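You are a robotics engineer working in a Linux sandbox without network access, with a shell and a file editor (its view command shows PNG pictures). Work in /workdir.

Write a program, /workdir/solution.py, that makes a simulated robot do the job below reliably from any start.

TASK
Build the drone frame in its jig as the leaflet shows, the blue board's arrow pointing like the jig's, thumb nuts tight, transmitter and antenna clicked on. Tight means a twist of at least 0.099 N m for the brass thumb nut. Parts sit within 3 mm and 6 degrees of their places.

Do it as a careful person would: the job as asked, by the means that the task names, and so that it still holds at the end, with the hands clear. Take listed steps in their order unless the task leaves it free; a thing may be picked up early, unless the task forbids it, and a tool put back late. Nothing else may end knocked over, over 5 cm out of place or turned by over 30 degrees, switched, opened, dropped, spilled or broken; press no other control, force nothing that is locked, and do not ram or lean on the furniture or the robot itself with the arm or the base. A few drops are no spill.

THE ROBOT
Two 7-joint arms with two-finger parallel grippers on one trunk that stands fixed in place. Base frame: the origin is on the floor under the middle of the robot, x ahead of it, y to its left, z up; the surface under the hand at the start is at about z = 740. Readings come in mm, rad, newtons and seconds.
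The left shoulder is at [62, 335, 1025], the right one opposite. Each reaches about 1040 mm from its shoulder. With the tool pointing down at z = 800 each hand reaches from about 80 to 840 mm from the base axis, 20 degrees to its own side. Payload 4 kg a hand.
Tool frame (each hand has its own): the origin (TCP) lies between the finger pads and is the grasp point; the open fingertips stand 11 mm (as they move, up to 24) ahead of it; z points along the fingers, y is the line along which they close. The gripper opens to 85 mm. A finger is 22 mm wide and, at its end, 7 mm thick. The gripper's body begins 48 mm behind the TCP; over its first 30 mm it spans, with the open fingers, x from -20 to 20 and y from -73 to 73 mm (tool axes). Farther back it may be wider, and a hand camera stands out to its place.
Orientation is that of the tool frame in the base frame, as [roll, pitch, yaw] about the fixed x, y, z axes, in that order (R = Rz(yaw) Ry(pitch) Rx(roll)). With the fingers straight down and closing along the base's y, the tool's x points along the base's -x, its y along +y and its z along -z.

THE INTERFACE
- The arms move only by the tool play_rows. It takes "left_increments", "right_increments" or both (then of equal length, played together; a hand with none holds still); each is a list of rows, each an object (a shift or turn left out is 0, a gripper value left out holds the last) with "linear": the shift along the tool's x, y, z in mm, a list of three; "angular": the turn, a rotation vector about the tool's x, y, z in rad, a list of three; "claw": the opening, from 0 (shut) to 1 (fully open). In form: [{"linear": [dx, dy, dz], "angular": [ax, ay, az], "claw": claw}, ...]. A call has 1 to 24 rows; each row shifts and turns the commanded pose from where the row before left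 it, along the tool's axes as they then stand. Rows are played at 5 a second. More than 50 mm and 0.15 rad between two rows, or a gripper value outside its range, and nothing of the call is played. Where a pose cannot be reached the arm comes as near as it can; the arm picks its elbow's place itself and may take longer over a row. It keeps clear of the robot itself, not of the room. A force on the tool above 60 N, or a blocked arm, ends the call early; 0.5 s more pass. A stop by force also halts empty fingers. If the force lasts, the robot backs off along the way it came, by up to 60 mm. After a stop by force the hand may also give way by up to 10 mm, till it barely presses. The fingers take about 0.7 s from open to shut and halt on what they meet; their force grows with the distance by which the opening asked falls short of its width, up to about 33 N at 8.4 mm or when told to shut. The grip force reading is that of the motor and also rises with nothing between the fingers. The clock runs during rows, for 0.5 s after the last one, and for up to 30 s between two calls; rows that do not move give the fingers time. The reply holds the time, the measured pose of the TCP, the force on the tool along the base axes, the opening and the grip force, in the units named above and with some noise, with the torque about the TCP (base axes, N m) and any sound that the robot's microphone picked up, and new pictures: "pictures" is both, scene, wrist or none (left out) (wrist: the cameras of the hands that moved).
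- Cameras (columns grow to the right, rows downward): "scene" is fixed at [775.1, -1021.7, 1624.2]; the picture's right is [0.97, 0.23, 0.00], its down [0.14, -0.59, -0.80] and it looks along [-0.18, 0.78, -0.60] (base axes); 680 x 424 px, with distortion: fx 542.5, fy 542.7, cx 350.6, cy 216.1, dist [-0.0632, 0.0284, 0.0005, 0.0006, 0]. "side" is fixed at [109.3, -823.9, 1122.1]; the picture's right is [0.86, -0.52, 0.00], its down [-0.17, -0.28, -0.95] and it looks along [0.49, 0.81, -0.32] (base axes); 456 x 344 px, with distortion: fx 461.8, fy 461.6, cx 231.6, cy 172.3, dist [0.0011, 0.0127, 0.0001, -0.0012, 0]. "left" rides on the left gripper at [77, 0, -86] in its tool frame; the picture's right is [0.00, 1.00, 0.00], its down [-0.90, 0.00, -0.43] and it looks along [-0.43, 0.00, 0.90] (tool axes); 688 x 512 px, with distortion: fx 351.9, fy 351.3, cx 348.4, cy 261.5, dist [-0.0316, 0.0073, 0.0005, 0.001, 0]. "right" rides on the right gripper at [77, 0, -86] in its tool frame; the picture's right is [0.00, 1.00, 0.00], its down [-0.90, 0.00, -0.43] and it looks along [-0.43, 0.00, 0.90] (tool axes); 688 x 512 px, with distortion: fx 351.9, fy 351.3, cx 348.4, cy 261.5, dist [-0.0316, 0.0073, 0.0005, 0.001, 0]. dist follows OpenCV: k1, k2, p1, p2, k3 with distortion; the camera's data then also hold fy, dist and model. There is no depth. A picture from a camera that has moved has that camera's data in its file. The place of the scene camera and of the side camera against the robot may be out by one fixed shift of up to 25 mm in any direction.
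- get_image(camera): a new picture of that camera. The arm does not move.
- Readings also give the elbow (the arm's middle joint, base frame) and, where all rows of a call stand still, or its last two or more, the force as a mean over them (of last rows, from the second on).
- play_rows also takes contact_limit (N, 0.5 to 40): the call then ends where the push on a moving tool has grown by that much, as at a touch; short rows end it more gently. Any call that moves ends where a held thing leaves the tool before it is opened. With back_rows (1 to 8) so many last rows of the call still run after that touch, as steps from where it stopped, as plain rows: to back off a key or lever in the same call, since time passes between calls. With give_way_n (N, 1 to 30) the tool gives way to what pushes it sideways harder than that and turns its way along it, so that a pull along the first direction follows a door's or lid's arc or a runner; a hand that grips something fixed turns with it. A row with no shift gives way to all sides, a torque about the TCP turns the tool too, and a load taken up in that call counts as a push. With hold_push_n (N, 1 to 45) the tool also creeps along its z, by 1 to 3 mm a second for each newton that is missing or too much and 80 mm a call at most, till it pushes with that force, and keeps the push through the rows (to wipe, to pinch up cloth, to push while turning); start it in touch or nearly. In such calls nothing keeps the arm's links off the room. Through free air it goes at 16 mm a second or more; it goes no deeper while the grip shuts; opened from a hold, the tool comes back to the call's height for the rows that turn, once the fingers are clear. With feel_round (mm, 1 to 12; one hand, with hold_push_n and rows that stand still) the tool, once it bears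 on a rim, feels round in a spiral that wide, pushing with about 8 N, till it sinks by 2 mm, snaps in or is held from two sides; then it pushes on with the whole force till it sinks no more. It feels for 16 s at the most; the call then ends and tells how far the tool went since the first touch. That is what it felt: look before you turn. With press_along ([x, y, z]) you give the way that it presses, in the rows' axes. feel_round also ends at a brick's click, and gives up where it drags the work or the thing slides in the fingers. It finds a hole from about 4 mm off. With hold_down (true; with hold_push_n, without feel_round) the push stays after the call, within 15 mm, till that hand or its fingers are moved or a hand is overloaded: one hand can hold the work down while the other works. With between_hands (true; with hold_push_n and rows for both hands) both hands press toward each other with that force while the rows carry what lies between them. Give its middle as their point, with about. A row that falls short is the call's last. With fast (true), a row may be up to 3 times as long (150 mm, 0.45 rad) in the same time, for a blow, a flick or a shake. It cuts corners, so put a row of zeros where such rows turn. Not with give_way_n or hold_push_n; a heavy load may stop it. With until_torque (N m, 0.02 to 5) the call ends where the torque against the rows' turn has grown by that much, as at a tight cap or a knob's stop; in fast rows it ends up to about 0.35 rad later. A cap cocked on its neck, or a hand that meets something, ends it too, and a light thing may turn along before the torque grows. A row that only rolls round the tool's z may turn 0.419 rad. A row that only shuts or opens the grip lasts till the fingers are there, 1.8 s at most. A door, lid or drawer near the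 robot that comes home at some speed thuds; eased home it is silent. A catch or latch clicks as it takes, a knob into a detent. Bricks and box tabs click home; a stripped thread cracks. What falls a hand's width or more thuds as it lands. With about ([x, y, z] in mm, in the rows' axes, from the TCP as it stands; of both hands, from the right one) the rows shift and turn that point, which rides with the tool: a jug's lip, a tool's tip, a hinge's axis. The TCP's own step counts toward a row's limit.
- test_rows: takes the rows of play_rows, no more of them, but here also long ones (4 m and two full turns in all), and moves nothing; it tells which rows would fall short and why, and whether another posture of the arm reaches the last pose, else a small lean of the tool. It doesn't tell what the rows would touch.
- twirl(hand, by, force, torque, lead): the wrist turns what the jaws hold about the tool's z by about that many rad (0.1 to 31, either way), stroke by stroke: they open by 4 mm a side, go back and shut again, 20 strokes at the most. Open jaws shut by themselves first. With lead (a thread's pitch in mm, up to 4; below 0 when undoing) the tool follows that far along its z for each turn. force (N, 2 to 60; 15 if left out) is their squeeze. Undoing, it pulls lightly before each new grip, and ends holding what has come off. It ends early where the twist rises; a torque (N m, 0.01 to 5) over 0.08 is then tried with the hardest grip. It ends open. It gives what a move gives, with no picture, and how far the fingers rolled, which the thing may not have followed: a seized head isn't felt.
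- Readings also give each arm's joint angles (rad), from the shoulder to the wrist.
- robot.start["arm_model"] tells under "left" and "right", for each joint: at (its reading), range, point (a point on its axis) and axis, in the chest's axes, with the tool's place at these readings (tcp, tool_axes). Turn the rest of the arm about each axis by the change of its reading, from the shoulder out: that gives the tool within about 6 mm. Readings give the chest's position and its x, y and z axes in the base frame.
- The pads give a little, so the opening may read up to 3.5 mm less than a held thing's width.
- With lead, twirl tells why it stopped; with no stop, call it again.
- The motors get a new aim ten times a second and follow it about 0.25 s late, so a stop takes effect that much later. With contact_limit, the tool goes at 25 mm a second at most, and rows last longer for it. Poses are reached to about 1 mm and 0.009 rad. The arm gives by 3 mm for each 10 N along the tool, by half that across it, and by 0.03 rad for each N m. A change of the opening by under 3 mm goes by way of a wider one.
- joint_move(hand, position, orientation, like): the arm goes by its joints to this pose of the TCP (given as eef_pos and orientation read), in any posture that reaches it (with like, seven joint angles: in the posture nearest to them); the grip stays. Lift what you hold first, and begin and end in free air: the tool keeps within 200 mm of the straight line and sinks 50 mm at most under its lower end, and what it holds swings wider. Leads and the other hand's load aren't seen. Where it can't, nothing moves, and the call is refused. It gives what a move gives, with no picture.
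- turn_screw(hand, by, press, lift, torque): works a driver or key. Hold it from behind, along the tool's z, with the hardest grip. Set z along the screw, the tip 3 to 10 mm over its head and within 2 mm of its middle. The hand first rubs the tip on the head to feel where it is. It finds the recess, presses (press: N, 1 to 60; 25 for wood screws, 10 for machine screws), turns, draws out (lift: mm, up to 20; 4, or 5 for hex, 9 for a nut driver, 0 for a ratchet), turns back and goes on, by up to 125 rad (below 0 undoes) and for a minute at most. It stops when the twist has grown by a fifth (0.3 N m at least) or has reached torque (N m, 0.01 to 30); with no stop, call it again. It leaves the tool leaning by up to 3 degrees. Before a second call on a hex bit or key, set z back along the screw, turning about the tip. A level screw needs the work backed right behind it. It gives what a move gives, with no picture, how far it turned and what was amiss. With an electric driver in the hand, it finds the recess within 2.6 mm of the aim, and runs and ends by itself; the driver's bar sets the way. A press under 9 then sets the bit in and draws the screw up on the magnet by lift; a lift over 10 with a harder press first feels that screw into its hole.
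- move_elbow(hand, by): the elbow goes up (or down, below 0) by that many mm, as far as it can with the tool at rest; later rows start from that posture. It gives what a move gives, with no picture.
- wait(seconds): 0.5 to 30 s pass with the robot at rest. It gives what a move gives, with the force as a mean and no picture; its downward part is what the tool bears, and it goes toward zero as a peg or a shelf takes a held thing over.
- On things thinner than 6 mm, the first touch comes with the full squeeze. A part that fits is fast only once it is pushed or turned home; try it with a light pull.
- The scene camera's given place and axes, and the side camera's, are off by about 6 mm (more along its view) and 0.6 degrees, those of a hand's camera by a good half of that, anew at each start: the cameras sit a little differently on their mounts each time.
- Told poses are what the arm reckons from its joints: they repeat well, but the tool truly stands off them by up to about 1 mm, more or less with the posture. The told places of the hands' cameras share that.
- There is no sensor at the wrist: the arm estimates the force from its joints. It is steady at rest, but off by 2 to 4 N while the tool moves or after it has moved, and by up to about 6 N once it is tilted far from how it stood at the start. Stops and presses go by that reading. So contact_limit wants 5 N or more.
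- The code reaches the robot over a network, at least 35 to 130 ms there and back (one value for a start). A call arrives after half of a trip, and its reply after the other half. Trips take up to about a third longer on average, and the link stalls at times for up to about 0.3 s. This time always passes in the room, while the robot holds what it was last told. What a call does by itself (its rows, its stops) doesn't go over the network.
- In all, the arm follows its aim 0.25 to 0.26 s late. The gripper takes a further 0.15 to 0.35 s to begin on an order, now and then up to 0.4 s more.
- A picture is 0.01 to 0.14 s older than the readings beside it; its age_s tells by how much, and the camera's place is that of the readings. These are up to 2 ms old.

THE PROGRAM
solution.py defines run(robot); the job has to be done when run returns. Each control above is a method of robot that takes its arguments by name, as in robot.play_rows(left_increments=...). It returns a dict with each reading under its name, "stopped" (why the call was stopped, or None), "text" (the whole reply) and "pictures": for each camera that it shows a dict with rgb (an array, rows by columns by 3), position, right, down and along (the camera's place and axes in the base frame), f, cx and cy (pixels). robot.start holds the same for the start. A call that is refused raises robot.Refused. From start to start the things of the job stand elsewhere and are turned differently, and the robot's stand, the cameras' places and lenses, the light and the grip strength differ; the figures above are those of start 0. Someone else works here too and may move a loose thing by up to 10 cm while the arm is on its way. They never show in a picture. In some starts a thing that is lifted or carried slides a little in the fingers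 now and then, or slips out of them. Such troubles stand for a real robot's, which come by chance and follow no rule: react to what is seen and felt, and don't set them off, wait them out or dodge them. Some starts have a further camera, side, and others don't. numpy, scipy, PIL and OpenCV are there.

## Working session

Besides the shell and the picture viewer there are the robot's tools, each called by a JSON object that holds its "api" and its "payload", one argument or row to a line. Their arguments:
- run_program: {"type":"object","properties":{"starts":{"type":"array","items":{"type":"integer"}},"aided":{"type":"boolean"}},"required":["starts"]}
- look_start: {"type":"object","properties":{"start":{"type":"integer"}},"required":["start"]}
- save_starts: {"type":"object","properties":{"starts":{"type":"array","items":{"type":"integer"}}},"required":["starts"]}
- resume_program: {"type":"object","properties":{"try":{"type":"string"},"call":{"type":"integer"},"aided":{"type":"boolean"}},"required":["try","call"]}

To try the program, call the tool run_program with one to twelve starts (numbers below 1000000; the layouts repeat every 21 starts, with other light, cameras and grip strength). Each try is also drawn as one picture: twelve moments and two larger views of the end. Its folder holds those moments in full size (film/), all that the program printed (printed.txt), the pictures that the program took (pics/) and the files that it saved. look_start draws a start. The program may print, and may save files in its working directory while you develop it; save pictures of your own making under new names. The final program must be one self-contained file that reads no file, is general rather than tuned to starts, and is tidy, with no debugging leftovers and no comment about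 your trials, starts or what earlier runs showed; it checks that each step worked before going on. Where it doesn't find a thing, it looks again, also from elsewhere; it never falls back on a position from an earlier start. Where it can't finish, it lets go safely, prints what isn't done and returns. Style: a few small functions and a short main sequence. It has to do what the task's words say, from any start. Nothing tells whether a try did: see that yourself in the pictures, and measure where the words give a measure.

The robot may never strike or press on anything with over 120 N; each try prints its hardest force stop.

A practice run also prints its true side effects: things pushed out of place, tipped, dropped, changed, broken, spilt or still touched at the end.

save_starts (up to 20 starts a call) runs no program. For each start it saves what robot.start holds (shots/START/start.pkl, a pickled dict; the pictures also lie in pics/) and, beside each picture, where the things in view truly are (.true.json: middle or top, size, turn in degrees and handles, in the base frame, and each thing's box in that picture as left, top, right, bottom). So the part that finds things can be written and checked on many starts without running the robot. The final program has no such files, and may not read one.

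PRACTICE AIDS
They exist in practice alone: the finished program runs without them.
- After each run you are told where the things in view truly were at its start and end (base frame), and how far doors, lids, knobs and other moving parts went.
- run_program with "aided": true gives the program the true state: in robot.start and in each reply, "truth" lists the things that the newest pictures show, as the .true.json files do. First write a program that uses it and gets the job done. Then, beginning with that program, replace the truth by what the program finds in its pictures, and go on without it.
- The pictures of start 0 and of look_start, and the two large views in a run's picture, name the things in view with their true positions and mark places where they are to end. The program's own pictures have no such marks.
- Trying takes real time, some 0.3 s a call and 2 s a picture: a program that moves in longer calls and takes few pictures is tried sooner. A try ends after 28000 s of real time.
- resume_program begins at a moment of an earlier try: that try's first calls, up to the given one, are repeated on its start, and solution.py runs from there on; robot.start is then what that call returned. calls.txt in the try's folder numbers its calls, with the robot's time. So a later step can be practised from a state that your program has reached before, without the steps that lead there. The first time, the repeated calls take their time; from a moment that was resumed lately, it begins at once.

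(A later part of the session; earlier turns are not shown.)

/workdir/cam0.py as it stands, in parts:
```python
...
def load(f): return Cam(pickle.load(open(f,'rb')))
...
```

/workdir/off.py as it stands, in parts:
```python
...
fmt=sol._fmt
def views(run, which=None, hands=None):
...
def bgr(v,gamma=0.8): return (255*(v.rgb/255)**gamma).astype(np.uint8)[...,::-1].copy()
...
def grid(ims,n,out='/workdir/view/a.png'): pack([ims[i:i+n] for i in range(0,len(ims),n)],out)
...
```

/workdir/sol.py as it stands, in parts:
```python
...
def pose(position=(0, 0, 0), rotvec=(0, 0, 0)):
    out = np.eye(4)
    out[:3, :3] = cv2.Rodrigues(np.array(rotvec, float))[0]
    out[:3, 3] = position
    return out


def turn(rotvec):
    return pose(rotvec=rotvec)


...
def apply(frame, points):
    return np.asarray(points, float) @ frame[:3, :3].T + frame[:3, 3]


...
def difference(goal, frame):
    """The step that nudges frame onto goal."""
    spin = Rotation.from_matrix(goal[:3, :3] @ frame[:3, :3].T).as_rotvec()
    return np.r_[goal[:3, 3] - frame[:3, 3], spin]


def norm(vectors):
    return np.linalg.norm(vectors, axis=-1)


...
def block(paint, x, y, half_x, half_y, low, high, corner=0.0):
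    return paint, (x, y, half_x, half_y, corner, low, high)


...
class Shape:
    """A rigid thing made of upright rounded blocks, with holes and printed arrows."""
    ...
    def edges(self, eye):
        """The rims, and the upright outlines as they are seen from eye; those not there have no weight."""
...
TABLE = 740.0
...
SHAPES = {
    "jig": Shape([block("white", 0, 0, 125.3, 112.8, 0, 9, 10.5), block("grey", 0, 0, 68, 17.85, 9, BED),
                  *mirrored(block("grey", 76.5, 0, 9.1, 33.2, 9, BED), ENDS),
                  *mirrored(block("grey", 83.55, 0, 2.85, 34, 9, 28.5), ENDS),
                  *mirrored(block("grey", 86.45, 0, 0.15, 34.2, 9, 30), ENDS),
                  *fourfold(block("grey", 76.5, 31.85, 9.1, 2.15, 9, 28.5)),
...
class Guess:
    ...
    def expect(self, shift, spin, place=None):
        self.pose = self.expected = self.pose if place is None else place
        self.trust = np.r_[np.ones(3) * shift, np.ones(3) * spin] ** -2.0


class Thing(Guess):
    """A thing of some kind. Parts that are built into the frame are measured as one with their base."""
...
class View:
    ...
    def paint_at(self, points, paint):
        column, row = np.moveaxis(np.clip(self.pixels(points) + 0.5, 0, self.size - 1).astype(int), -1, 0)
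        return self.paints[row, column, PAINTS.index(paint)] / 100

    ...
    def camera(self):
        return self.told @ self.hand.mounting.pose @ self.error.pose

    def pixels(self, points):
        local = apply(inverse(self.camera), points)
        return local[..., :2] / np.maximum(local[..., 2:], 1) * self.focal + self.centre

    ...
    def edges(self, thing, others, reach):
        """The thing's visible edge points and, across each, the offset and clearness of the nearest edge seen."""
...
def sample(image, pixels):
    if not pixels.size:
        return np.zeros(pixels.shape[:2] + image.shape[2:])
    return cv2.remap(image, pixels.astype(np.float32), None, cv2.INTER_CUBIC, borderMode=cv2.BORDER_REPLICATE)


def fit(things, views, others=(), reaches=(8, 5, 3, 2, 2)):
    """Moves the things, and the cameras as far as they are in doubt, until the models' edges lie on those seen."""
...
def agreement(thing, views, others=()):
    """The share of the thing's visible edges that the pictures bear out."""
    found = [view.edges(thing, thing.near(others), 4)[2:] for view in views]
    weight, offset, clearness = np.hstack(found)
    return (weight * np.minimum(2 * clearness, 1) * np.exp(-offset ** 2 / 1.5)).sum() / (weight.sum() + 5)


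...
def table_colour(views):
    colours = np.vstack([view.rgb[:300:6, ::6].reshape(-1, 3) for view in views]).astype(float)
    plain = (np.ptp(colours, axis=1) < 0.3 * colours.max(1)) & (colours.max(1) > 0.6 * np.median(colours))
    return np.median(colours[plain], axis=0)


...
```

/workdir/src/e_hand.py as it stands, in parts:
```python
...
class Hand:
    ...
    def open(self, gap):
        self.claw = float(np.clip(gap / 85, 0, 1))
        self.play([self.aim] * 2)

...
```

{"api": "run_program", "payload": {
  "starts": [115,116,117,118,120,121,122,123,124,126]
}}

```text
start 115: the program ran to its end; ended at 108 s after 78 calls; force stops 0; side effects: none; picture: runs/010_start115/film.png
truly, at the start (base frame, mm): bottom plate middle [389.0, 275.0, 777.0], turned -158.0 degrees; middle plate middle [585.0, 260.0, 765.0], turned -164.0 degrees; top plate middle [599.0, 308.0, 754.0], turned -81.0 degrees; orange motor arm middle [392.0, 35.0, 757.0], turned 114.0 degrees; orange motor arm middle [464.0, -179.0, 757.0], turned 0.0 degrees; silver motor arm middle [692.0, -157.0, 757.0], turned -52.0 degrees; silver motor arm middle [865.0, -249.0, 757.0], turned -153.0 degrees; purple spacer middle [635.0, -292.0, 763.0], turned -154.0 degrees; purple spacer middle [556.0, -174.0, 755.0], turned 149.0 degrees; purple spacer middle [479.0, -9.0, 755.0], turned 59.0 degrees; purple spacer middle [731.0, -416.0, 755.0], turned 135.0 degrees; red speed controller middle [589.0, 423.0, 754.0], turned -98.0 degrees; blue flight controller middle [983.0, 415.0, 744.0], turned 124.0 degrees; orange camera middle [812.0, 335.0, 750.0], turned -102.0 degrees; brass thumb nut middle [618.0, -125.0, 745.0], turned 90.0 degrees; brass thumb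 nut middle [771.0, -308.0, 745.0], turned 44.0 degrees
truly, at the end (base frame, mm): bottom plate middle [389.0, 275.0, 777.0], turned -158.0 degrees; middle plate middle [585.0, 260.0, 765.0], turned -164.0 degrees; top plate middle [599.0, 308.0, 754.0], turned -81.0 degrees; orange motor arm middle [392.0, 35.0, 757.0], turned 114.0 degrees; orange motor arm middle [464.0, -179.0, 757.0], turned 0.0 degrees; silver motor arm middle [692.0, -157.0, 757.0], turned -52.0 degrees; silver motor arm middle [865.0, -249.0, 757.0], turned -153.0 degrees; purple spacer middle [635.0, -292.0, 763.0], turned -154.0 degrees; purple spacer middle [556.0, -174.0, 755.0], turned 149.0 degrees; purple spacer middle [479.0, -9.0, 755.0], turned 59.0 degrees; purple spacer middle [731.0, -416.0, 755.0], turned 135.0 degrees; red speed controller middle [589.0, 423.0, 754.0], turned -98.0 degrees; blue flight controller middle [983.0, 415.0, 744.0], turned 124.0 degrees; orange camera middle [812.0, 335.0, 750.0], turned -102.0 degrees; brass thumb nut middle [618.0, -125.0, 745.0], turned 90.0 degrees; brass thumb nut middle [771.0, -308.0, 745.0], turned 44.0 degrees

start 116: the program ran to its end; ended at 107 s after 78 calls; force stops 0; side effects: none; picture: runs/010_start116/film.png
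truly, at the start (base frame, mm): bottom plate middle [634.0, 304.0, 777.0], turned -78.0 degrees; middle plate middle [498.0, 64.0, 757.0], turned -102.0 degrees; top plate middle [696.0, 345.0, 754.0], turned -74.0 degrees; orange motor arm middle [476.0, -118.0, 757.0], turned 34.0 degrees; orange motor arm middle [665.0, -168.0, 757.0], turned -92.0 degrees; silver motor arm middle [588.0, -203.0, 757.0], turned -99.0 degrees; silver motor arm middle [714.0, -191.0, 757.0], turned -89.0 degrees; purple spacer middle [778.0, -233.0, 755.0], turned 99.0 degrees; purple spacer middle [637.0, -309.0, 763.0], turned 53.0 degrees; purple spacer middle [779.0, -385.0, 755.0], turned 91.0 degrees; purple spacer middle [358.0, -215.0, 755.0], turned 174.0 degrees; red speed controller middle [556.0, 465.0, 754.0], turned -82.0 degrees; blue flight controller middle [391.0, 257.0, 744.0], turned -9.0 degrees; orange camera middle [796.0, 429.0, 750.0], turned -128.0 degrees; brass thumb nut middle [505.0, -351.0, 753.0], turned 120.0 degrees; brass thumb nut middle [687.0, 138.0, 754.0], turned 52.0 degrees
truly, at the end (base frame, mm): bottom plate middle [634.0, 304.0, 777.0], turned -78.0 degrees; middle plate middle [498.0, 64.0, 757.0], turned -102.0 degrees; top plate middle [696.0, 345.0, 754.0], turned -74.0 degrees; orange motor arm middle [476.0, -118.0, 757.0], turned 34.0 degrees; orange motor arm middle [665.0, -168.0, 757.0], turned -92.0 degrees; silver motor arm middle [588.0, -203.0, 757.0], turned -99.0 degrees; silver motor arm middle [714.0, -191.0, 757.0], turned -89.0 degrees; purple spacer middle [778.0, -233.0, 755.0], turned 99.0 degrees; purple spacer middle [637.0, -309.0, 763.0], turned 53.0 degrees; purple spacer middle [779.0, -385.0, 755.0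], turned 91.0 degrees; purple spacer middle [358.0, -215.0, 755.0], turned 174.0 degrees; red speed controller middle [556.0, 465.0, 754.0], turned -82.0 degrees; blue flight controller middle [391.0, 257.0, 744.0], turned -9.0 degrees; orange camera middle [796.0, 429.0, 750.0], turned -128.0 degrees; brass thumb nut middle [505.0, -351.0, 753.0], turned 120.0 degrees; brass thumb nut middle [687.0, 138.0, 754.0], turned 52.0 degrees

start 117: the program crashed; ended at 107 s after 70 calls; force stops 0; side effects: none; picture: runs/010_start117/film.png
truly, at the start (base frame, mm): bottom plate middle [517.0, 19.0, 773.0], turned 133.0 degrees; middle plate middle [719.0, 130.0, 764.0], turned 132.0 degrees; top plate middle [752.0, 189.0, 754.0], turned -86.0 degrees; orange motor arm middle [785.0, -272.0, 757.0], turned 95.0 degrees; orange motor arm middle [416.0, -404.0, 757.0], turned -126.0 degrees; silver motor arm middle [631.0, -289.0, 757.0], turned 81.0 degrees; silver motor arm middle [701.0, -262.0, 757.0], turned 95.0 degrees; purple spacer middle [426.0, -295.0, 755.0], turned -74.0 degrees; purple spacer middle [617.0, -148.0, 764.0], turned 9.0 degrees; purple spacer middle [740.0, -540.0, 755.0], turned -17.0 degrees; purple spacer middle [589.0, -405.0, 763.0], turned -50.0 degrees; red speed controller middle [546.0, 346.0, 754.0], turned -104.0 degrees; blue flight controller middle [380.0, 111.0, 744.0], turned 80.0 degrees; orange camera middle [879.0, 244.0, 750.0], turned -48.0 degrees; brass thumb nut middle [396.0, -119.0, 745.0], turned 98.0 degrees; brass thumb nut middle [333.0, -185.0, 745.0], turned 78.0 degrees
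truly, at the end (base frame, mm): bottom plate middle [517.0, 19.0, 773.0], turned 133.0 degrees; middle plate middle [719.0, 130.0, 764.0], turned 132.0 degrees; top plate middle [752.0, 189.0, 754.0], turned -86.0 degrees; orange motor arm middle [785.0, -272.0, 757.0], turned 95.0 degrees; orange motor arm middle [416.0, -404.0, 757.0], turned -126.0 degrees; silver motor arm middle [631.0, -289.0, 757.0], turned 81.0 degrees; silver motor arm middle [701.0, -262.0, 757.0], turned 95.0 degrees; purple spacer middle [426.0, -295.0, 755.0], turned -74.0 degrees; purple spacer middle [617.0, -148.0, 764.0], turned 9.0 degrees; purple spacer middle [740.0, -540.0, 755.0], turned -17.0 degrees; purple spacer middle [589.0, -405.0, 763.0], turned -50.0 degrees; red speed controller middle [546.0, 346.0, 754.0], turned -104.0 degrees; blue flight controller middle [380.0, 111.0, 744.0], turned 80.0 degrees; orange camera middle [879.0, 244.0, 750.0], turned -48.0 degrees; brass thumb nut middle [396.0, -119.0, 745.0], turned 98.0 degrees; brass thumb nut middle [333.0, -185.0, 745.0], turned 78.0 degrees
Traceback (most recent call last):
  File "solution.py", line 769, in run
    h.look_at(point, away, h.azimuth(point) + yaw)
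    ~~~~~~~~~^^^^^^^^^^^^^^^^^^^^^^^^^^^^^^^^^^^^^
  File "solution.py", line 713, in look_at
    self.travel(tool)
    ~~~~~~~~~~~^^^^^^
  File "solution.py", line 693, in travel
    raise Failed(f"the {self.side} arm does not get there")
<run_path>.Failed: the right arm does not get there

start 118: the program ran to its end; ended at 109 s after 78 calls; force stops 0; side effects: none; picture: runs/010_start118/film.png
truly, at the start (base frame, mm): bottom plate middle [438.0, 294.0, 771.0], turned -158.0 degrees; middle plate middle [647.0, 249.0, 763.0], turned -103.0 degrees; top plate middle [725.0, 291.0, 754.0], turned -89.0 degrees; orange motor arm middle [456.0, 129.0, 757.0], turned 12.0 degrees; orange motor arm middle [414.0, 31.0, 757.0], turned -46.0 degrees; silver motor arm middle [610.0, -191.0, 757.0], turned 68.0 degrees; silver motor arm middle [752.0, -166.0, 757.0], turned 170.0 degrees; purple spacer middle [745.0, -254.0, 755.0], turned 132.0 degrees; purple spacer middle [423.0, -386.0, 755.0], turned 43.0 degrees; purple spacer middle [476.0, -92.0, 755.0], turned -88.0 degrees; purple spacer middle [442.0, -242.0, 755.0], turned 72.0 degrees; red speed controller middle [552.0, 466.0, 754.0], turned -102.0 degrees; blue flight controller middle [595.0, 372.0, 744.0], turned -102.0 degrees; orange camera middle [872.0, 397.0, 750.0], turned 157.0 degrees; brass thumb nut middle [471.0, -353.0, 745.0], turned 20.0 degrees; brass thumb nut middle [731.0, -342.0, 753.0], turned 51.0 degrees
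truly, at the end (base frame, mm): bottom plate middle [438.0, 294.0, 771.0], turned -158.0 degrees; middle plate middle [647.0, 249.0, 763.0], turned -103.0 degrees; top plate middle [725.0, 291.0, 754.0], turned -89.0 degrees; orange motor arm middle [456.0, 129.0, 757.0], turned 12.0 degrees; orange motor arm middle [414.0, 31.0, 757.0], turned -46.0 degrees; silver motor arm middle [610.0, -191.0, 757.0], turned 68.0 degrees; silver motor arm middle [752.0, -166.0, 757.0], turned 170.0 degrees; purple spacer middle [745.0, -254.0, 755.0], turned 132.0 degrees; purple spacer middle [423.0, -386.0, 755.0], turned 43.0 degrees; purple spacer middle [476.0, -92.0, 755.0], turned -88.0 degrees; purple spacer middle [442.0, -242.0, 755.0], turned 72.0 degrees; red speed controller middle [552.0, 466.0, 754.0], turned -102.0 degrees; blue flight controller middle [595.0, 372.0, 744.0], turned -102.0 degrees; brass thumb nut middle [471.0, -353.0, 745.0], turned 20.0 degrees; brass thumb nut middle [731.0, -342.0, 753.0], turned 51.0 degrees; brass thumb nut middle [884.0, -195.0, 745.0], turned 20.0 degrees

start 120: the program ran to its end; ended at 109 s after 78 calls; force stops 0; side effects: none; picture: runs/010_start120/film.png
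truly, at the start (base frame, mm): bottom plate middle [460.0, 244.0, 765.0], turned -90.0 degrees; middle plate middle [507.0, 39.0, 757.0], turned -90.0 degrees; top plate middle [734.0, 294.0, 754.0], turned -79.0 degrees; orange motor arm middle [391.0, -205.0, 757.0], turned -98.0 degrees; orange motor arm middle [765.0, 52.0, 757.0], turned 87.0 degrees; silver motor arm middle [600.0, -182.0, 757.0], turned 87.0 degrees; silver motor arm middle [686.0, -201.0, 757.0], turned -50.0 degrees; purple spacer middle [819.0, -354.0, 755.0], turned 168.0 degrees; purple spacer middle [693.0, -2.0, 764.0], turned -49.0 degrees; purple spacer middle [490.0, -187.0, 755.0], turned -15.0 degrees; purple spacer middle [444.0, -36.0, 755.0], turned -12.0 degrees; red speed controller middle [435.0, 442.0, 754.0], turned -119.0 degrees; blue flight controller middle [560.0, 271.0, 752.0], turned 68.0 degrees; orange camera middle [875.0, 406.0, 750.0], turned 143.0 degrees; brass thumb nut middle [601.0, 103.0, 754.0], turned 143.0 degrees; brass thumb nut middle [742.0, -396.0, 745.0], turned -129.0 degrees
truly, at the end (base frame, mm): bottom plate middle [460.0, 244.0, 765.0], turned -90.0 degrees; middle plate middle [507.0, 39.0, 757.0], turned -90.0 degrees; top plate middle [734.0, 294.0, 754.0], turned -79.0 degrees; orange motor arm middle [391.0, -205.0, 757.0], turned -98.0 degrees; orange motor arm middle [765.0, 52.0, 757.0], turned 87.0 degrees; silver motor arm middle [600.0, -182.0, 757.0], turned 87.0 degrees; silver motor arm middle [686.0, -201.0, 757.0], turned -50.0 degrees; purple spacer middle [819.0, -354.0, 755.0], turned 168.0 degrees; purple spacer middle [693.0, -2.0, 764.0], turned -49.0 degrees; purple spacer middle [490.0, -187.0, 755.0],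 turned -15.0 degrees; purple spacer middle [444.0, -36.0, 755.0], turned -12.0 degrees; red speed controller middle [435.0, 442.0, 754.0], turned -119.0 degrees; blue flight controller middle [560.0, 271.0, 752.0], turned 68.0 degrees; orange camera middle [875.0, 406.0, 750.0], turned 143.0 degrees; brass thumb nut middle [601.0, 103.0, 754.0], turned 143.0 degrees; brass thumb nut middle [742.0, -396.0, 745.0], turned -129.0 degrees

start 121: the program ran to its end; ended at 112 s after 78 calls; force stops 0; side effects: none; picture: runs/010_start121/film.png
truly, at the start (base frame, mm): bottom plate middle [320.0, 191.0, 771.0], turned 50.0 degrees; middle plate middle [592.0, 265.0, 765.0], turned -86.0 degrees; top plate middle [607.0, 250.0, 754.0], turned -79.0 degrees; orange motor arm middle [340.0, -54.0, 757.0], turned -33.0 degrees; orange motor arm middle [468.0, -162.0, 757.0], turned 168.0 degrees; silver motor arm middle [363.0, -244.0, 757.0], turned 96.0 degrees; silver motor arm middle [824.0, -257.0, 757.0], turned -134.0 degrees; purple spacer middle [502.0, 39.0, 764.0], turned -53.0 degrees; purple spacer middle [688.0, -193.0, 755.0], turned 11.0 degrees; purple spacer middle [765.0, -423.0, 755.0], turned -98.0 degrees; purple spacer middle [623.0, -261.0, 755.0], turned 7.0 degrees; red speed controller middle [488.0, 385.0, 754.0], turned -90.0 degrees; blue flight controller middle [606.0, 432.0, 744.0], turned -53.0 degrees; orange camera middle [706.0, 309.0, 750.0], turned -121.0 degrees; brass thumb nut middle [567.0, -174.0, 745.0], turned -70.0 degrees; brass thumb nut middle [596.0, -347.0, 753.0], turned -1.0 degrees
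truly, at the end (base frame, mm): bottom plate middle [320.0, 191.0, 771.0], turned 50.0 degrees; middle plate middle [592.0, 265.0, 765.0], turned -86.0 degrees; top plate middle [607.0, 250.0, 754.0], turned -79.0 degrees; orange motor arm middle [340.0, -54.0, 757.0], turned -33.0 degrees; orange motor arm middle [468.0, -162.0, 757.0], turned 168.0 degrees; silver motor arm middle [363.0, -244.0, 757.0], turned 96.0 degrees; silver motor arm middle [824.0, -257.0, 757.0], turned -134.0 degrees; purple spacer middle [502.0, 39.0, 764.0], turned -53.0 degrees; purple spacer middle [688.0, -193.0, 755.0], turned 11.0 degrees; purple spacer middle [765.0, -423.0, 755.0], turned -98.0 degrees; purple spacer middle [623.0, -261.0, 755.0], turned 7.0 degrees; red speed controller middle [488.0, 385.0, 754.0], turned -90.0 degrees; blue flight controller middle [606.0, 432.0, 744.0], turned -53.0 degrees; orange camera middle [706.0, 309.0, 750.0], turned -121.0 degrees; brass thumb nut middle [567.0, -174.0, 745.0], turned -70.0 degrees; brass thumb nut middle [596.0, -347.0, 753.0], turned -1.0 degrees

start 122: the program crashed; ended at 97 s after 70 calls; force stops 0; side effects: none; picture: runs/010_start122/film.png
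truly, at the start (base frame, mm): bottom plate middle [473.0, 228.0, 777.0], turned 154.0 degrees; middle plate middle [676.0, 174.0, 765.0], turned -34.0 degrees; top plate middle [677.0, 218.0, 754.0], turned -85.0 degrees; orange motor arm middle [612.0, -285.0, 757.0], turned 85.0 degrees; orange motor arm middle [677.0, -271.0, 757.0], turned -90.0 degrees; silver motor arm middle [466.0, -135.0, 757.0], turned 56.0 degrees; silver motor arm middle [780.0, -195.0, 757.0], turned -103.0 degrees; purple spacer middle [647.0, -511.0, 755.0], turned -29.0 degrees; purple spacer middle [892.0, -340.0, 755.0], turned -44.0 degrees; purple spacer middle [499.0, -314.0, 755.0], turned 76.0 degrees; purple spacer middle [468.0, -351.0, 755.0], turned 155.0 degrees; red speed controller middle [628.0, 328.0, 754.0], turned -72.0 degrees; blue flight controller middle [479.0, 61.0, 744.0], turned 77.0 degrees; orange camera middle [831.0, 277.0, 750.0], turned 94.0 degrees; brass thumb nut middle [685.0, -174.0, 754.0], turned 26.0 degrees; brass thumb nut middle [419.0, -426.0, 745.0], turned -149.0 degrees
truly, at the end (base frame, mm): bottom plate middle [473.0, 228.0, 777.0], turned 154.0 degrees; middle plate middle [676.0, 174.0, 765.0], turned -34.0 degrees; top plate middle [677.0, 218.0, 754.0], turned -85.0 degrees; orange motor arm middle [612.0, -285.0, 757.0], turned 85.0 degrees; orange motor arm middle [677.0, -271.0, 757.0], turned -90.0 degrees; silver motor arm middle [466.0, -135.0, 757.0], turned 56.0 degrees; silver motor arm middle [780.0, -195.0, 757.0], turned -103.0 degrees; purple spacer middle [647.0, -511.0, 755.0], turned -29.0 degrees; purple spacer middle [892.0, -340.0, 755.0], turned -44.0 degrees; purple spacer middle [499.0, -314.0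, 755.0], turned 76.0 degrees; purple spacer middle [468.0, -351.0, 755.0], turned 155.0 degrees; red speed controller middle [628.0, 328.0, 754.0], turned -72.0 degrees; blue flight controller middle [479.0, 61.0, 744.0], turned 77.0 degrees; orange camera middle [831.0, 277.0, 750.0], turned 94.0 degrees; brass thumb nut middle [685.0, -174.0, 754.0], turned 26.0 degrees; brass thumb nut middle [419.0, -426.0, 745.0], turned -149.0 degrees
Traceback (most recent call last):
  File "solution.py", line 769, in run
    h.look_at(point, away, h.azimuth(point) + yaw)
    ~~~~~~~~~^^^^^^^^^^^^^^^^^^^^^^^^^^^^^^^^^^^^^
  File "solution.py", line 713, in look_at
    self.travel(tool)
    ~~~~~~~~~~~^^^^^^
  File "solution.py", line 693, in travel
    raise Failed(f"the {self.side} arm does not get there")
<run_path>.Failed: the right arm does not get there

start 123: the program ran to its end; ended at 108 s after 78 calls; force stops 0; side effects: none; picture: runs/010_start123/film.png
truly, at the start (base frame, mm): bottom plate middle [495.0, 96.0, 765.0], turned -91.0 degrees; middle plate middle [761.0, 112.0, 765.0], turned 98.0 degrees; top plate middle [747.0, 156.0, 754.0], turned -94.0 degrees; orange motor arm middle [412.0, -66.0, 757.0], turned 6.0 degrees; orange motor arm middle [668.0, -297.0, 757.0], turned -86.0 degrees; silver motor arm middle [580.0, -286.0, 757.0], turned -51.0 degrees; silver motor arm middle [772.0, -297.0, 757.0], turned -78.0 degrees; purple spacer middle [448.0, -416.0, 755.0], turned -151.0 degrees; purple spacer middle [769.0, -475.0, 763.0], turned 117.0 degrees; purple spacer middle [712.0, -360.0, 755.0], turned -108.0 degrees; purple spacer middle [508.0, -276.0, 755.0], turned -84.0 degrees; red speed controller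 middle [496.0, 365.0, 754.0], turned -102.0 degrees; blue flight controller middle [461.0, 259.0, 744.0], turned -36.0 degrees; orange camera middle [833.0, 299.0, 750.0], turned 106.0 degrees; brass thumb nut middle [582.0, -520.0, 745.0], turned 162.0 degrees; brass thumb nut middle [742.0, -168.0, 754.0], turned -154.0 degrees
truly, at the end (base frame, mm): bottom plate middle [495.0, 96.0, 765.0], turned -91.0 degrees; middle plate middle [761.0, 112.0, 765.0], turned 98.0 degrees; top plate middle [747.0, 156.0, 754.0], turned -94.0 degrees; orange motor arm middle [412.0, -66.0, 757.0], turned 6.0 degrees; orange motor arm middle [668.0, -297.0, 757.0], turned -86.0 degrees; silver motor arm middle [580.0, -286.0, 757.0], turned -51.0 degrees; silver motor arm middle [772.0, -297.0, 757.0], turned -78.0 degrees; purple spacer middle [448.0, -416.0, 755.0], turned -151.0 degrees; purple spacer middle [769.0, -475.0, 763.0], turned 117.0 degrees; purple spacer middle [712.0, -360.0, 755.0], turned -108.0 degrees; purple spacer middle [508.0, -276.0, 755.0], turned -84.0 degrees; red speed controller middle [496.0, 365.0, 754.0], turned -102.0 degrees; blue flight controller middle [461.0, 259.0, 744.0], turned -36.0 degrees; orange camera middle [833.0, 299.0, 750.0], turned 106.0 degrees; brass thumb nut middle [582.0, -520.0, 745.0], turned 162.0 degrees; brass thumb nut middle [742.0, -168.0, 754.0], turned -154.0 degrees

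start 124: the program ran to its end; ended at 101 s after 78 calls; force stops 0; side effects: none; picture: runs/010_start124/film.png
truly, at the start (base frame, mm): bottom plate middle [436.0, 299.0, 765.0], turned 77.0 degrees; middle plate middle [683.0, 186.0, 764.0], turned -134.0 degrees; top plate middle [732.0, 249.0, 756.0], turned -87.0 degrees; orange motor arm middle [555.0, -190.0, 757.0], turned 160.0 degrees; orange motor arm middle [649.0, -233.0, 757.0], turned -91.0 degrees; silver motor arm middle [404.0, -17.0, 757.0], turned -90.0 degrees; silver motor arm middle [802.0, -279.0, 757.0], turned 2.0 degrees; purple spacer middle [414.0, -235.0, 755.0], turned 36.0 degrees; purple spacer middle [792.0, -386.0, 755.0], turned 110.0 degrees; purple spacer middle [718.0, -19.0, 764.0], turned 154.0 degrees; purple spacer middle [362.0, -263.0, 755.0], turned -78.0 degrees; red speed controller middle [569.0, 364.0, 754.0], turned -90.0 degrees; blue flight controller middle [558.0, 256.0, 753.0], turned -139.0 degrees; orange camera middle [907.0, 432.0, 750.0], turned -28.0 degrees; brass thumb nut middle [556.0, -137.0, 747.0], turned 179.0 degrees; brass thumb nut middle [701.0, 56.0, 754.0], turned 70.0 degrees
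truly, at the end (base frame, mm): bottom plate middle [436.0, 299.0, 765.0], turned 77.0 degrees; middle plate middle [683.0, 186.0, 764.0], turned -134.0 degrees; top plate middle [732.0, 249.0, 756.0], turned -87.0 degrees; orange motor arm middle [555.0, -190.0, 757.0], turned 160.0 degrees; orange motor arm middle [649.0, -233.0, 757.0], turned -91.0 degrees; silver motor arm middle [404.0, -17.0, 757.0], turned -90.0 degrees; silver motor arm middle [802.0, -279.0, 757.0], turned 2.0 degrees; purple spacer middle [414.0, -235.0, 755.0], turned 36.0 degrees; purple spacer middle [792.0, -386.0, 755.0], turned 110.0 degrees; purple spacer middle [718.0, -19.0, 764.0], turned 154.0 degrees; purple spacer middle [362.0, -263.0, 755.0], turned -78.0 degrees; red speed controller middle [569.0, 364.0, 754.0], turned -90.0 degrees; blue flight controller middle [558.0, 256.0, 753.0], turned -139.0 degrees; orange camera middle [907.0, 432.0, 750.0], turned -28.0 degrees; brass thumb nut middle [556.0, -137.0, 747.0], turned 179.0 degrees; brass thumb nut middle [701.0, 56.0, 754.0], turned 70.0 degrees

start 126: the program ran to its end; ended at 109 s after 78 calls; force stops 0; side effects: none; picture: runs/010_start126/film.png
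truly, at the start (base frame, mm): bottom plate middle [419.0, 146.0, 770.0], turned -169.0 degrees; middle plate middle [455.0, 264.0, 751.0], turned 174.0 degrees; top plate middle [673.0, 354.0, 754.0], turned -92.0 degrees; orange motor arm middle [515.0, -140.0, 757.0], turned -88.0 degrees; orange motor arm middle [595.0, -118.0, 757.0], turned -120.0 degrees; silver motor arm middle [362.0, -96.0, 757.0], turned -68.0 degrees; silver motor arm middle [688.0, -138.0, 757.0], turned -92.0 degrees; purple spacer middle [654.0, -377.0, 755.0], turned -144.0 degrees; purple spacer middle [792.0, -128.0, 755.0], turned 69.0 degrees; purple spacer middle [455.0, -277.0, 763.0], turned -1.0 degrees; purple spacer middle [670.0, 25.0, 764.0], turned -99.0 degrees; red speed controller middle [508.0, 450.0, 754.0], turned -72.0 degrees; blue flight controller middle [342.0, 458.0, 744.0], turned -177.0 degrees; orange camera middle [787.0, 472.0, 750.0], turned -151.0 degrees; brass thumb nut middle [760.0, -348.0, 745.0], turned -49.0 degrees; brass thumb nut middle [352.0, -318.0, 745.0], turned 34.0 degrees
truly, at the end (base frame, mm): bottom plate middle [419.0, 146.0, 770.0], turned -169.0 degrees; middle plate middle [455.0, 264.0, 751.0], turned 174.0 degrees; top plate middle [673.0, 354.0, 754.0], turned -92.0 degrees; orange motor arm middle [515.0, -140.0, 757.0], turned -88.0 degrees; orange motor arm middle [595.0, -118.0, 757.0], turned -120.0 degrees; silver motor arm middle [362.0, -96.0, 757.0], turned -68.0 degrees; silver motor arm middle [688.0, -138.0, 757.0], turned -92.0 degrees; purple spacer middle [654.0, -377.0, 755.0], turned -144.0 degrees; purple spacer middle [792.0, -128.0, 755.0], turned 69.0 degrees; purple spacer middle [455.0, -277.0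, 763.0], turned -1.0 degrees; purple spacer middle [670.0, 25.0, 764.0], turned -99.0 degrees; red speed controller middle [508.0, 450.0, 754.0], turned -72.0 degrees; blue flight controller middle [342.0, 458.0, 744.0], turned -177.0 degrees; orange camera middle [787.0, 472.0, 750.0], turned -151.0 degrees; brass thumb nut middle [760.0, -348.0, 745.0], turned -49.0 degrees; brass thumb nut middle [352.0, -318.0, 745.0], turned 34.0 degrees
```

```bash
cd /workdir; for s in 117 122; do grep jig runs/010_start$s/log.txt | tail -1; tail -n 4 runs/010_start$s/log.txt | cut -c1-600; done; grep -h 'q7' runs/010_start123/log.txt | tail -n 9 | cut -c1-150
```

```text
   68.1 jig <jig [635.64 -45.15 740.81 y-89.7 t0.2,0.1]>
   94.0    # picture 21
   98.6    . l 15  [380.20 503.10 978.30 y0.1 l-0.3,-0.0] e(0.20 -0.15 -1.70 -0.26 -0.00 0.11) g85.1 F[0.6, -0.1, -0.6] q7 0.564  
  104.8    . r 24  [531.90 -163.90 932.20 y-162.2 l0.1,0.1] e(-0.72 -1.09 -0.72 0.07 0.12 0.17) g85.1 F[-0.7, -0.9, -0.6] q7 2.234  
  107.1    . r 9  [567.70 -82.90 919.30 y-113.8 l-0.0,-0.1] e(-21.84 -42.87 4.15 -0.02 -0.09 -25.57) g85.1 F[-1.9, -0.4, 0.7] q7 3.063  {'right hand out of reach, approached as far as the arm can': 'row 7 (row 7: joint 1, 7 at its end (1 is at the shoulder); short by 15.0 mm and 0.14 rad)'}
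   63.1 jig <jig [635.01 -49.39 739.62 y-90.3 t-0.5,0.3]>
   85.1    # picture 21
   89.5    . l 15  [382.00 500.60 979.70 y-0.3 l-0.1,0.1] e(2.00 -0.40 -0.30 -0.09 0.11 -0.34) g85.3 F[-0.3, -0.8, -0.5] q7 0.6  
   95.1    . r 24  [533.80 -164.80 930.90 y-162.7 l-0.1,0.1] e(1.20 0.23 -1.96 -0.12 0.06 -0.14) g85.3 F[1.7, -0.3, 0.2] q7 2.234  
   97.3    . r 10  [568.90 -84.50 918.80 y-114.3 l-0.2,-0.1] e(-20.96 -41.88 4.73 -0.15 -0.18 -25.74) g85.3 F[0.3, 1.3, -1.5] q7 3.056  {'right hand out of reach, approached as far as the arm can': 'row 7 (row 7: joint 1, 7 at its end (1 is at the shoulder); short by 15.0 mm and 0.14 rad)'}
   86.0    . l 1  [594.60 -52.30 923.30 y80.5 l0.1,-0.2] e(0.06 0.31 -0.17 0.05 -0.13 -0.27) g85.2 F[-1.5, -1.9, 0.0] q7 -1.909  
   89.5    . l 14  [379.20 502.20 979.80 y-0.2 l-0.1,-0.1] e(-0.80 -0.75 -0.20 -0.09 -0.11 -0.17) g85.2 F[-0.6, -2.1, 0.1] q7 0.426  
   92.6    . r 12  [595.20 -46.50 923.80 y-89.2 l-0.2,0.0] e(0.38 0.68 -0.47 -0.17 0.03 -0.33) g85.2 F[0.3, -0.4, 1.0] q7 -1.778  
   94.1    . r 1  [595.30 -47.80 924.30 y-89.0 l0.1,-0.1] e(0.21 -1.10 0.36 0.19 -0.10 0.03) g85.2 F[0.8, 1.0, 1.6] q7 -1.77  
   97.8    . r 15  [565.20 -89.10 905.90 y25.7 l-0.0,0.1] e(-0.22 -1.00 1.24 -0.02 0.12 0.01) g85.2 F[-0.9, 0.6, 1.9] q7 0.077  
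   98.6    . r 1  [565.10 -89.60 905.80 y25.7 l-0.0,0.1] e(-0.17 -0.80 0.27 -0.01 0.07 0.01) g85.2 F[-1.0, 1.2, 1.7] q7 0.077  
  102.4    . r 15  [615.30 -93.90 925.00 y140.3 l0.1,0.1] e(-0.07 -0.30 0.73 0.14 0.11 0.01) g85.2 F[0.1, 0.8, 0.4] q7 1.906  
  103.2    . r 1  [615.30 -93.90 924.80 y140.1 l0.1,0.2] e(-0.02 -0.09 0.02 0.03 0.11 -0.22) g85.2 F[0.2, 0.9, 0.3] q7 1.902  
  108.1    . r 17  [380.20 -501.50 980.70 y0.0 l0.1,-0.0] e(0.20 -0.35 0.70 0.09 0.00 0.00) g85.2 F[-0.1, 0.4, 1.4] q7 0.578  
```

```bash
cd /workdir; grep -h '\. r' runs/010_start122/log.txt | awk 'NR%2==1' | sed 's/e(.*q7/q7/' | cut -c1-90 | head -n 14; python - <<'E'
import pickle
for s in list(range(20))+[21,22,23,24,25,42]:
    d=pickle.load(open(f'/workdir/shots/{s}/start.pkl','rb'))
    if s in (0,1,12,17,21,22,42) or abs(d['right_joint angles'][0])>1 or abs(d['left_joint angles'][0])>1: print(s,d['left_joint angles'],d['right_joint angles'],d['right_eef_pos'])
E
head -c 600 runs/010_start122/calls.txt
```

```text
   10.1    . r 22  [380.20 -492.00 980.40 y-0.2 l0.3,-0.0] q7 0.23  
   36.0    . r 1  [387.90 -469.10 983.30 y-0.1 l-0.1,0.1] q7 0.173  
   39.9    . r 1  [607.60 -469.00 982.60 y-0.1 l-0.1,0.2] q7 -0.059  
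   42.3    . r 1  [725.40 -448.00 947.40 y0.2 l-5.0,-28.2] q7 -0.353  
   45.7    . r 1  [722.30 -286.90 947.30 y0.2 l1.5,-28.7] q7 -0.607  
   48.2    . r 1  [608.20 -280.20 982.60 y0.1 l0.2,0.0] q7 -0.429  
   51.6    . r 1  [727.60 -126.60 947.50 y0.0 l8.1,-27.2] q7 -0.77  
   56.3    . r 1  [609.30 -96.00 983.00 y-0.2 l0.3,-0.4] q7 -0.977  
   58.7    . r 1  [388.30 -93.50 983.20 y0.2 l0.1,0.0] q7 -1.555  
   61.2    . r 1  [388.20 -279.00 983.40 y0.2 l-0.2,0.2] q7 -1.323  
   95.1    . r 24  [533.80 -164.80 930.90 y-162.7 l-0.1,0.1] q7 2.234  
0 [0.37, 0.393, 0.665, 1.473, -0.244, 1.36, -2.833] [0.328, 0.375, -0.321, 1.379, 0.117, 1.405, 2.496] [449.9, -93.9, 1057.2]
1 [0.052, 0.529, -0.497, 1.405, 0.253, 1.272, 2.574] [-0.639, 0.599, -1.367, 1.489, 0.586, 1.524, 2.424] [474.3, -266.2, 1055.2]
12 [0.351, 0.398, -0.346, 1.258, 0.133, 1.508, 2.463] [0.761, 0.36, 1.272, 1.611, -0.347, 1.426, -2.597] [448.7, -386.2, 1060.6]
17 [0.305, 0.382, -0.38, 1.288, 0.14, 1.497, 2.473] [0.538, 0.469, 0.944, 1.51, -0.384, 1.356, -2.705] [512.6, -361.4, 1019.7]
21 [0.515, 0.421, 1.005, 1.386, -0.351, 1.522, -2.677] [0.26, 0.37, -0.412, 1.337, 0.147, 1.464, 2.478] [448.5, -99.4, 1076.2]
22 [0.286, 0.396, -0.393, 1.4, 0.152, 1.375, 2.459] [-0.557, 0.578, -1.215, 1.539, 0.546, 1.405, 2.447] [481.0, -253.3, 1022.8]
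42 [0.572, 0.496, 1.047, 1.585, -0.438, 1.316, -2.608] [0.195, 0.597, -0.483, 1.187, 0.267, 1.419, 2.494] [534.6, -97.5, 1019.2]
1 5.2 s play_rows
2 10.1 s play_rows
3 10.9 s play_rows
4 11.6 s play_rows
5 11.7 s get_image
6 13.4 s play_rows
7 14.2 s play_rows
8 14.2 s get_image
9 15.8 s play_rows
10 16.6 s play_rows
11 16.6 s get_image
12 18.6 s play_rows
13 19.3 s play_rows
14 19.4 s get_image
15 21.0 s play_rows
16 21.8 s play_rows
17 21.8 s get_image
18 23.8 s play_rows
19 24.5 s play_rows
20 24.6 s get_image
21 26.3 s play_rows
22 27.1 s play_rows
23 27.1 s get_image
24 28.9 s play_rows
25 29.6 s play_rows
26 29.7 s get_image
27 32.0 s play_rows
28 32.8 s play_rows
29 32.9 s get_image
30 34.5 s play_rows
31 35.2 s 
```

```bash
cd /workdir; export OMP_NUM_THREADS=1 OPENBLAS_NUM_THREADS=1; cat > t_cal.py <<'E'
from off import *
ims=[]
for s in (115,116,118,120,121,123,124,126):
    vs=views(f'010_start{s}')
    line=[l for l in open(f'runs/010_start{s}/log.txt') if ' jig <' in l][-1]; x,y=map(float,line.split('[')[1].split()[:2])
    out=[];ms=[]
    for cal in (vs[18:21],vs[21:24]):
        h=cal[0].hand; jig=Thing('jig',pose((x,y,TABLE),-Z*np.pi/2),(10,10,.5),(.002,.002,.1))
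        h.mounting.expect((3,3,6),0.006)
        fit([jig],cal,(),(20,20,14,14,10,8,5,3,2,2))
        h.mounting.expect(1e-4,1e-6); ms.append(h.mounting.pose)
        res=[np.median(abs(v.edges(jig,(),2)[3])) for v in cal]
        out.append(f"{fmt(jig.pose)} {fmt(difference(h.mounting.pose,pose()))} {fmt(np.mean(res))}")
    print(s,*out)
    pickle.dump(([('jig',jig.pose)],ms),open(f'view/cal{s}.pkl','wb'))
    g=np.stack(np.meshgrid(np.arange(1080,180,-2.),np.arange(720,-720,-2.),[TABLE],indexing='ij'),-1)[:,:,0]
    best=np.full(g.shape[:2],1e9); im=np.zeros((*g.shape[:2],3),np.uint8)
    for v in vs[:18]:
        d=norm(g[...,:2]-v.camera[:2,3]+(60,0))+1e6*(v.paint_at(g,'teal')==.25)*(v.paint_at(g,'red')==.25)
        m=d<best; best[m]=d[m]; im[m]=sample(bgr(v),v.pixels(g))[m]
    for x in range(700,1000,100): cv2.line(im,(0,(1080-x)//2),(30,(1080-x)//2),(0,255,255)); cv2.putText(im,str(x),(32,(1080-x)//2+4),0,.4,(0,255,255))
    for y in range(-600,700,200): cv2.line(im,((720-y)//2,0),((720-y)//2,30),(0,255,255)); cv2.putText(im,str(y),((720-y)//2+2,12),0,.4,(0,255,255))
    if s in (115,118,121,123): ims.append(im)
grid(ims,2)
E
python t_cal.py
```

```text
115 [638.12 50.30 740.05 y-89.5 t-0.0,-0.1] (-4.15 0.53 5.22 -0.01 -0.09 0.06) 0.17 [638.76 49.38 739.93 y-89.9 t-0.0,-0.1] (-0.46 2.89 -7.66 0.12 0.01 -0.03) 0.18
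116 [638.40 50.20 740.04 y-89.8 t-0.1,0.1] (2.05 -1.43 3.33 -0.10 -0.02 -0.08) 0.23 [636.75 50.53 740.02 y-89.9 t-0.1,0.1] (-0.21 0.40 4.21 -0.52 -0.07 -0.06) 0.19
118 [639.38 51.24 740.00 y-89.8 t0.1,-0.1] (0.30 -0.61 -2.09 0.26 0.15 0.01) 0.20 [637.35 50.58 739.99 y-90.1 t0.0,-0.0] (-2.80 -0.87 -2.99 0.02 0.10 0.06) 0.15
120 [638.79 49.42 739.94 y-90.1 t0.0,-0.1] (-2.36 2.09 -1.80 -0.33 -0.18 -0.17) 0.19 [638.60 51.58 739.95 y-89.7 t0.0,-0.1] (4.65 1.77 -3.83 0.01 -0.01 -0.06) 0.27
121 [589.40 0.51 739.95 y-90.1 t-0.0,-0.0] (1.39 1.46 0.13 -0.18 0.02 0.08) 0.16 [586.61 1.10 739.94 y-89.4 t-0.1,-0.0] (0.14 1.93 -3.82 -0.15 0.11 -0.05) 0.17
123 [638.66 -50.35 739.98 y-90.0 t0.1,0.1] (-5.56 2.11 4.10 -0.03 -0.00 0.02) 0.19 [637.50 -48.15 740.00 y-89.6 t0.0,0.1] (-0.74 -0.03 -1.00 -0.04 0.03 -0.04) 0.18
124 [638.66 1.41 740.05 y-89.6 t0.1,0.0] (1.85 -1.58 3.97 -0.05 0.11 -0.03) 0.18 [638.02 0.75 740.04 y-89.7 t0.0,-0.0] (1.78 -4.58 -2.18 -0.00 0.04 0.02) 0.23
126 [587.87 98.59 739.98 y-90.2 t-0.1,-0.0] (-1.24 1.73 -0.40 0.02 0.06 0.10) 0.22 [588.51 100.76 739.94 y-89.9 t-0.1,0.0] (-1.26 3.84 -0.69 -0.04 -0.10 0.07) 0.22/workdir/sol.py:356: RuntimeWarning: invalid value encountered in cast
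  return np.uint8(100 * np.stack(maps, -1))
```

View /workdir/view/a.png

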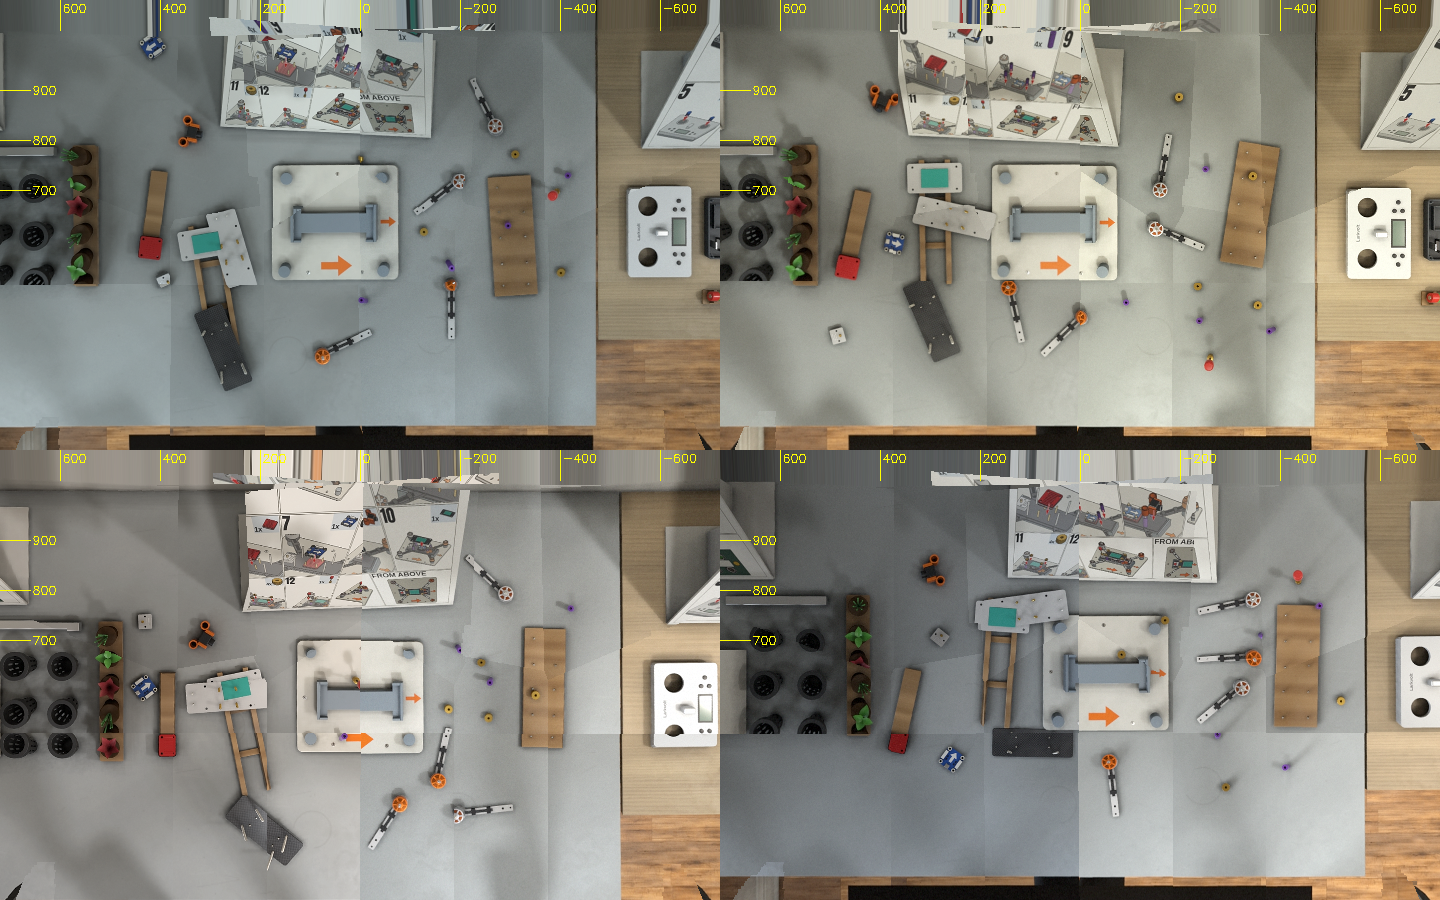

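```bash
cd /workdir; export OMP_NUM_THREADS=1 OPENBLAS_NUM_THREADS=1; cat >> off.py <<'E'
def surveyed2(s):
    vs=views(f'010_start{s}'); k,m=pickle.load(open(f'/workdir/view/cal{s}.pkl','rb'))
    for h,p in zip((vs[0].hand,vs[9].hand),m): h.grey=table_colour([v for v in vs[:18] if v.hand is h]); h.mounting.expect(1e-4,1e-6,p)
    for v in vs: v.error.expect(.6,.002)
    return vs,[Thing(*a) for a in k]
E
python - <<'E'
from off import *
SHAPES['leaflet']=Shape([block('white',0,148,210,148,-0.5,0)],step=8)
ims=[]
for s,p,yaw in ((123,(820,-66),-1.3),(121,(765,22),2),(115,(816,67),-2.8)):
    vs,k=surveyed2(s)
    L=Thing('leaflet',pose((*p,TABLE+1),Z*np.radians(yaw-90))@turn(X*np.radians(60)),(5,5,1),.03)
    use=[vs[i] for i in (2,3,5,11,12,14)]
    fit([L],use,(),(8,8,5,3,2,2))
    print(s,fmt(L.pose),agreement(L,use))
    g=np.stack(np.meshgrid(np.arange(-225,225,.5),np.arange(200,-15,-.5),[0]),-1)[:,:,0]
    v=vs[5 if s!=123 else 14]; im=sample(bgr(v),v.pixels(apply(L.pose,g)))
    for x in range(-200,201,50): cv2.line(im,((x+225)*2,0),((x+225)*2,430),(0,200,255)); cv2.putText(im,str(x),((x+225)*2+2,425),0,.4,(0,0,255))
    for y in range(0,200,25): cv2.line(im,(0,(200-y)*2),(900,(200-y)*2),(0,200,255)); cv2.putText(im,str(y),(2,(200-y)*2-2),0,.4,(0,0,255))
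    ims.append(im)
grid(ims[1:],2)
E
```

```text
123 [819.75 -65.01 741.65 y-91.2 t-1.4,-60.4] 0.7491815719310267
121 [764.07 24.86 740.93 y-88.2 t2.3,-58.8] 0.5894780562131136
115 [816.43 68.75 741.88 y-92.9 t-3.3,-59.2] 0.6964085751146837
```

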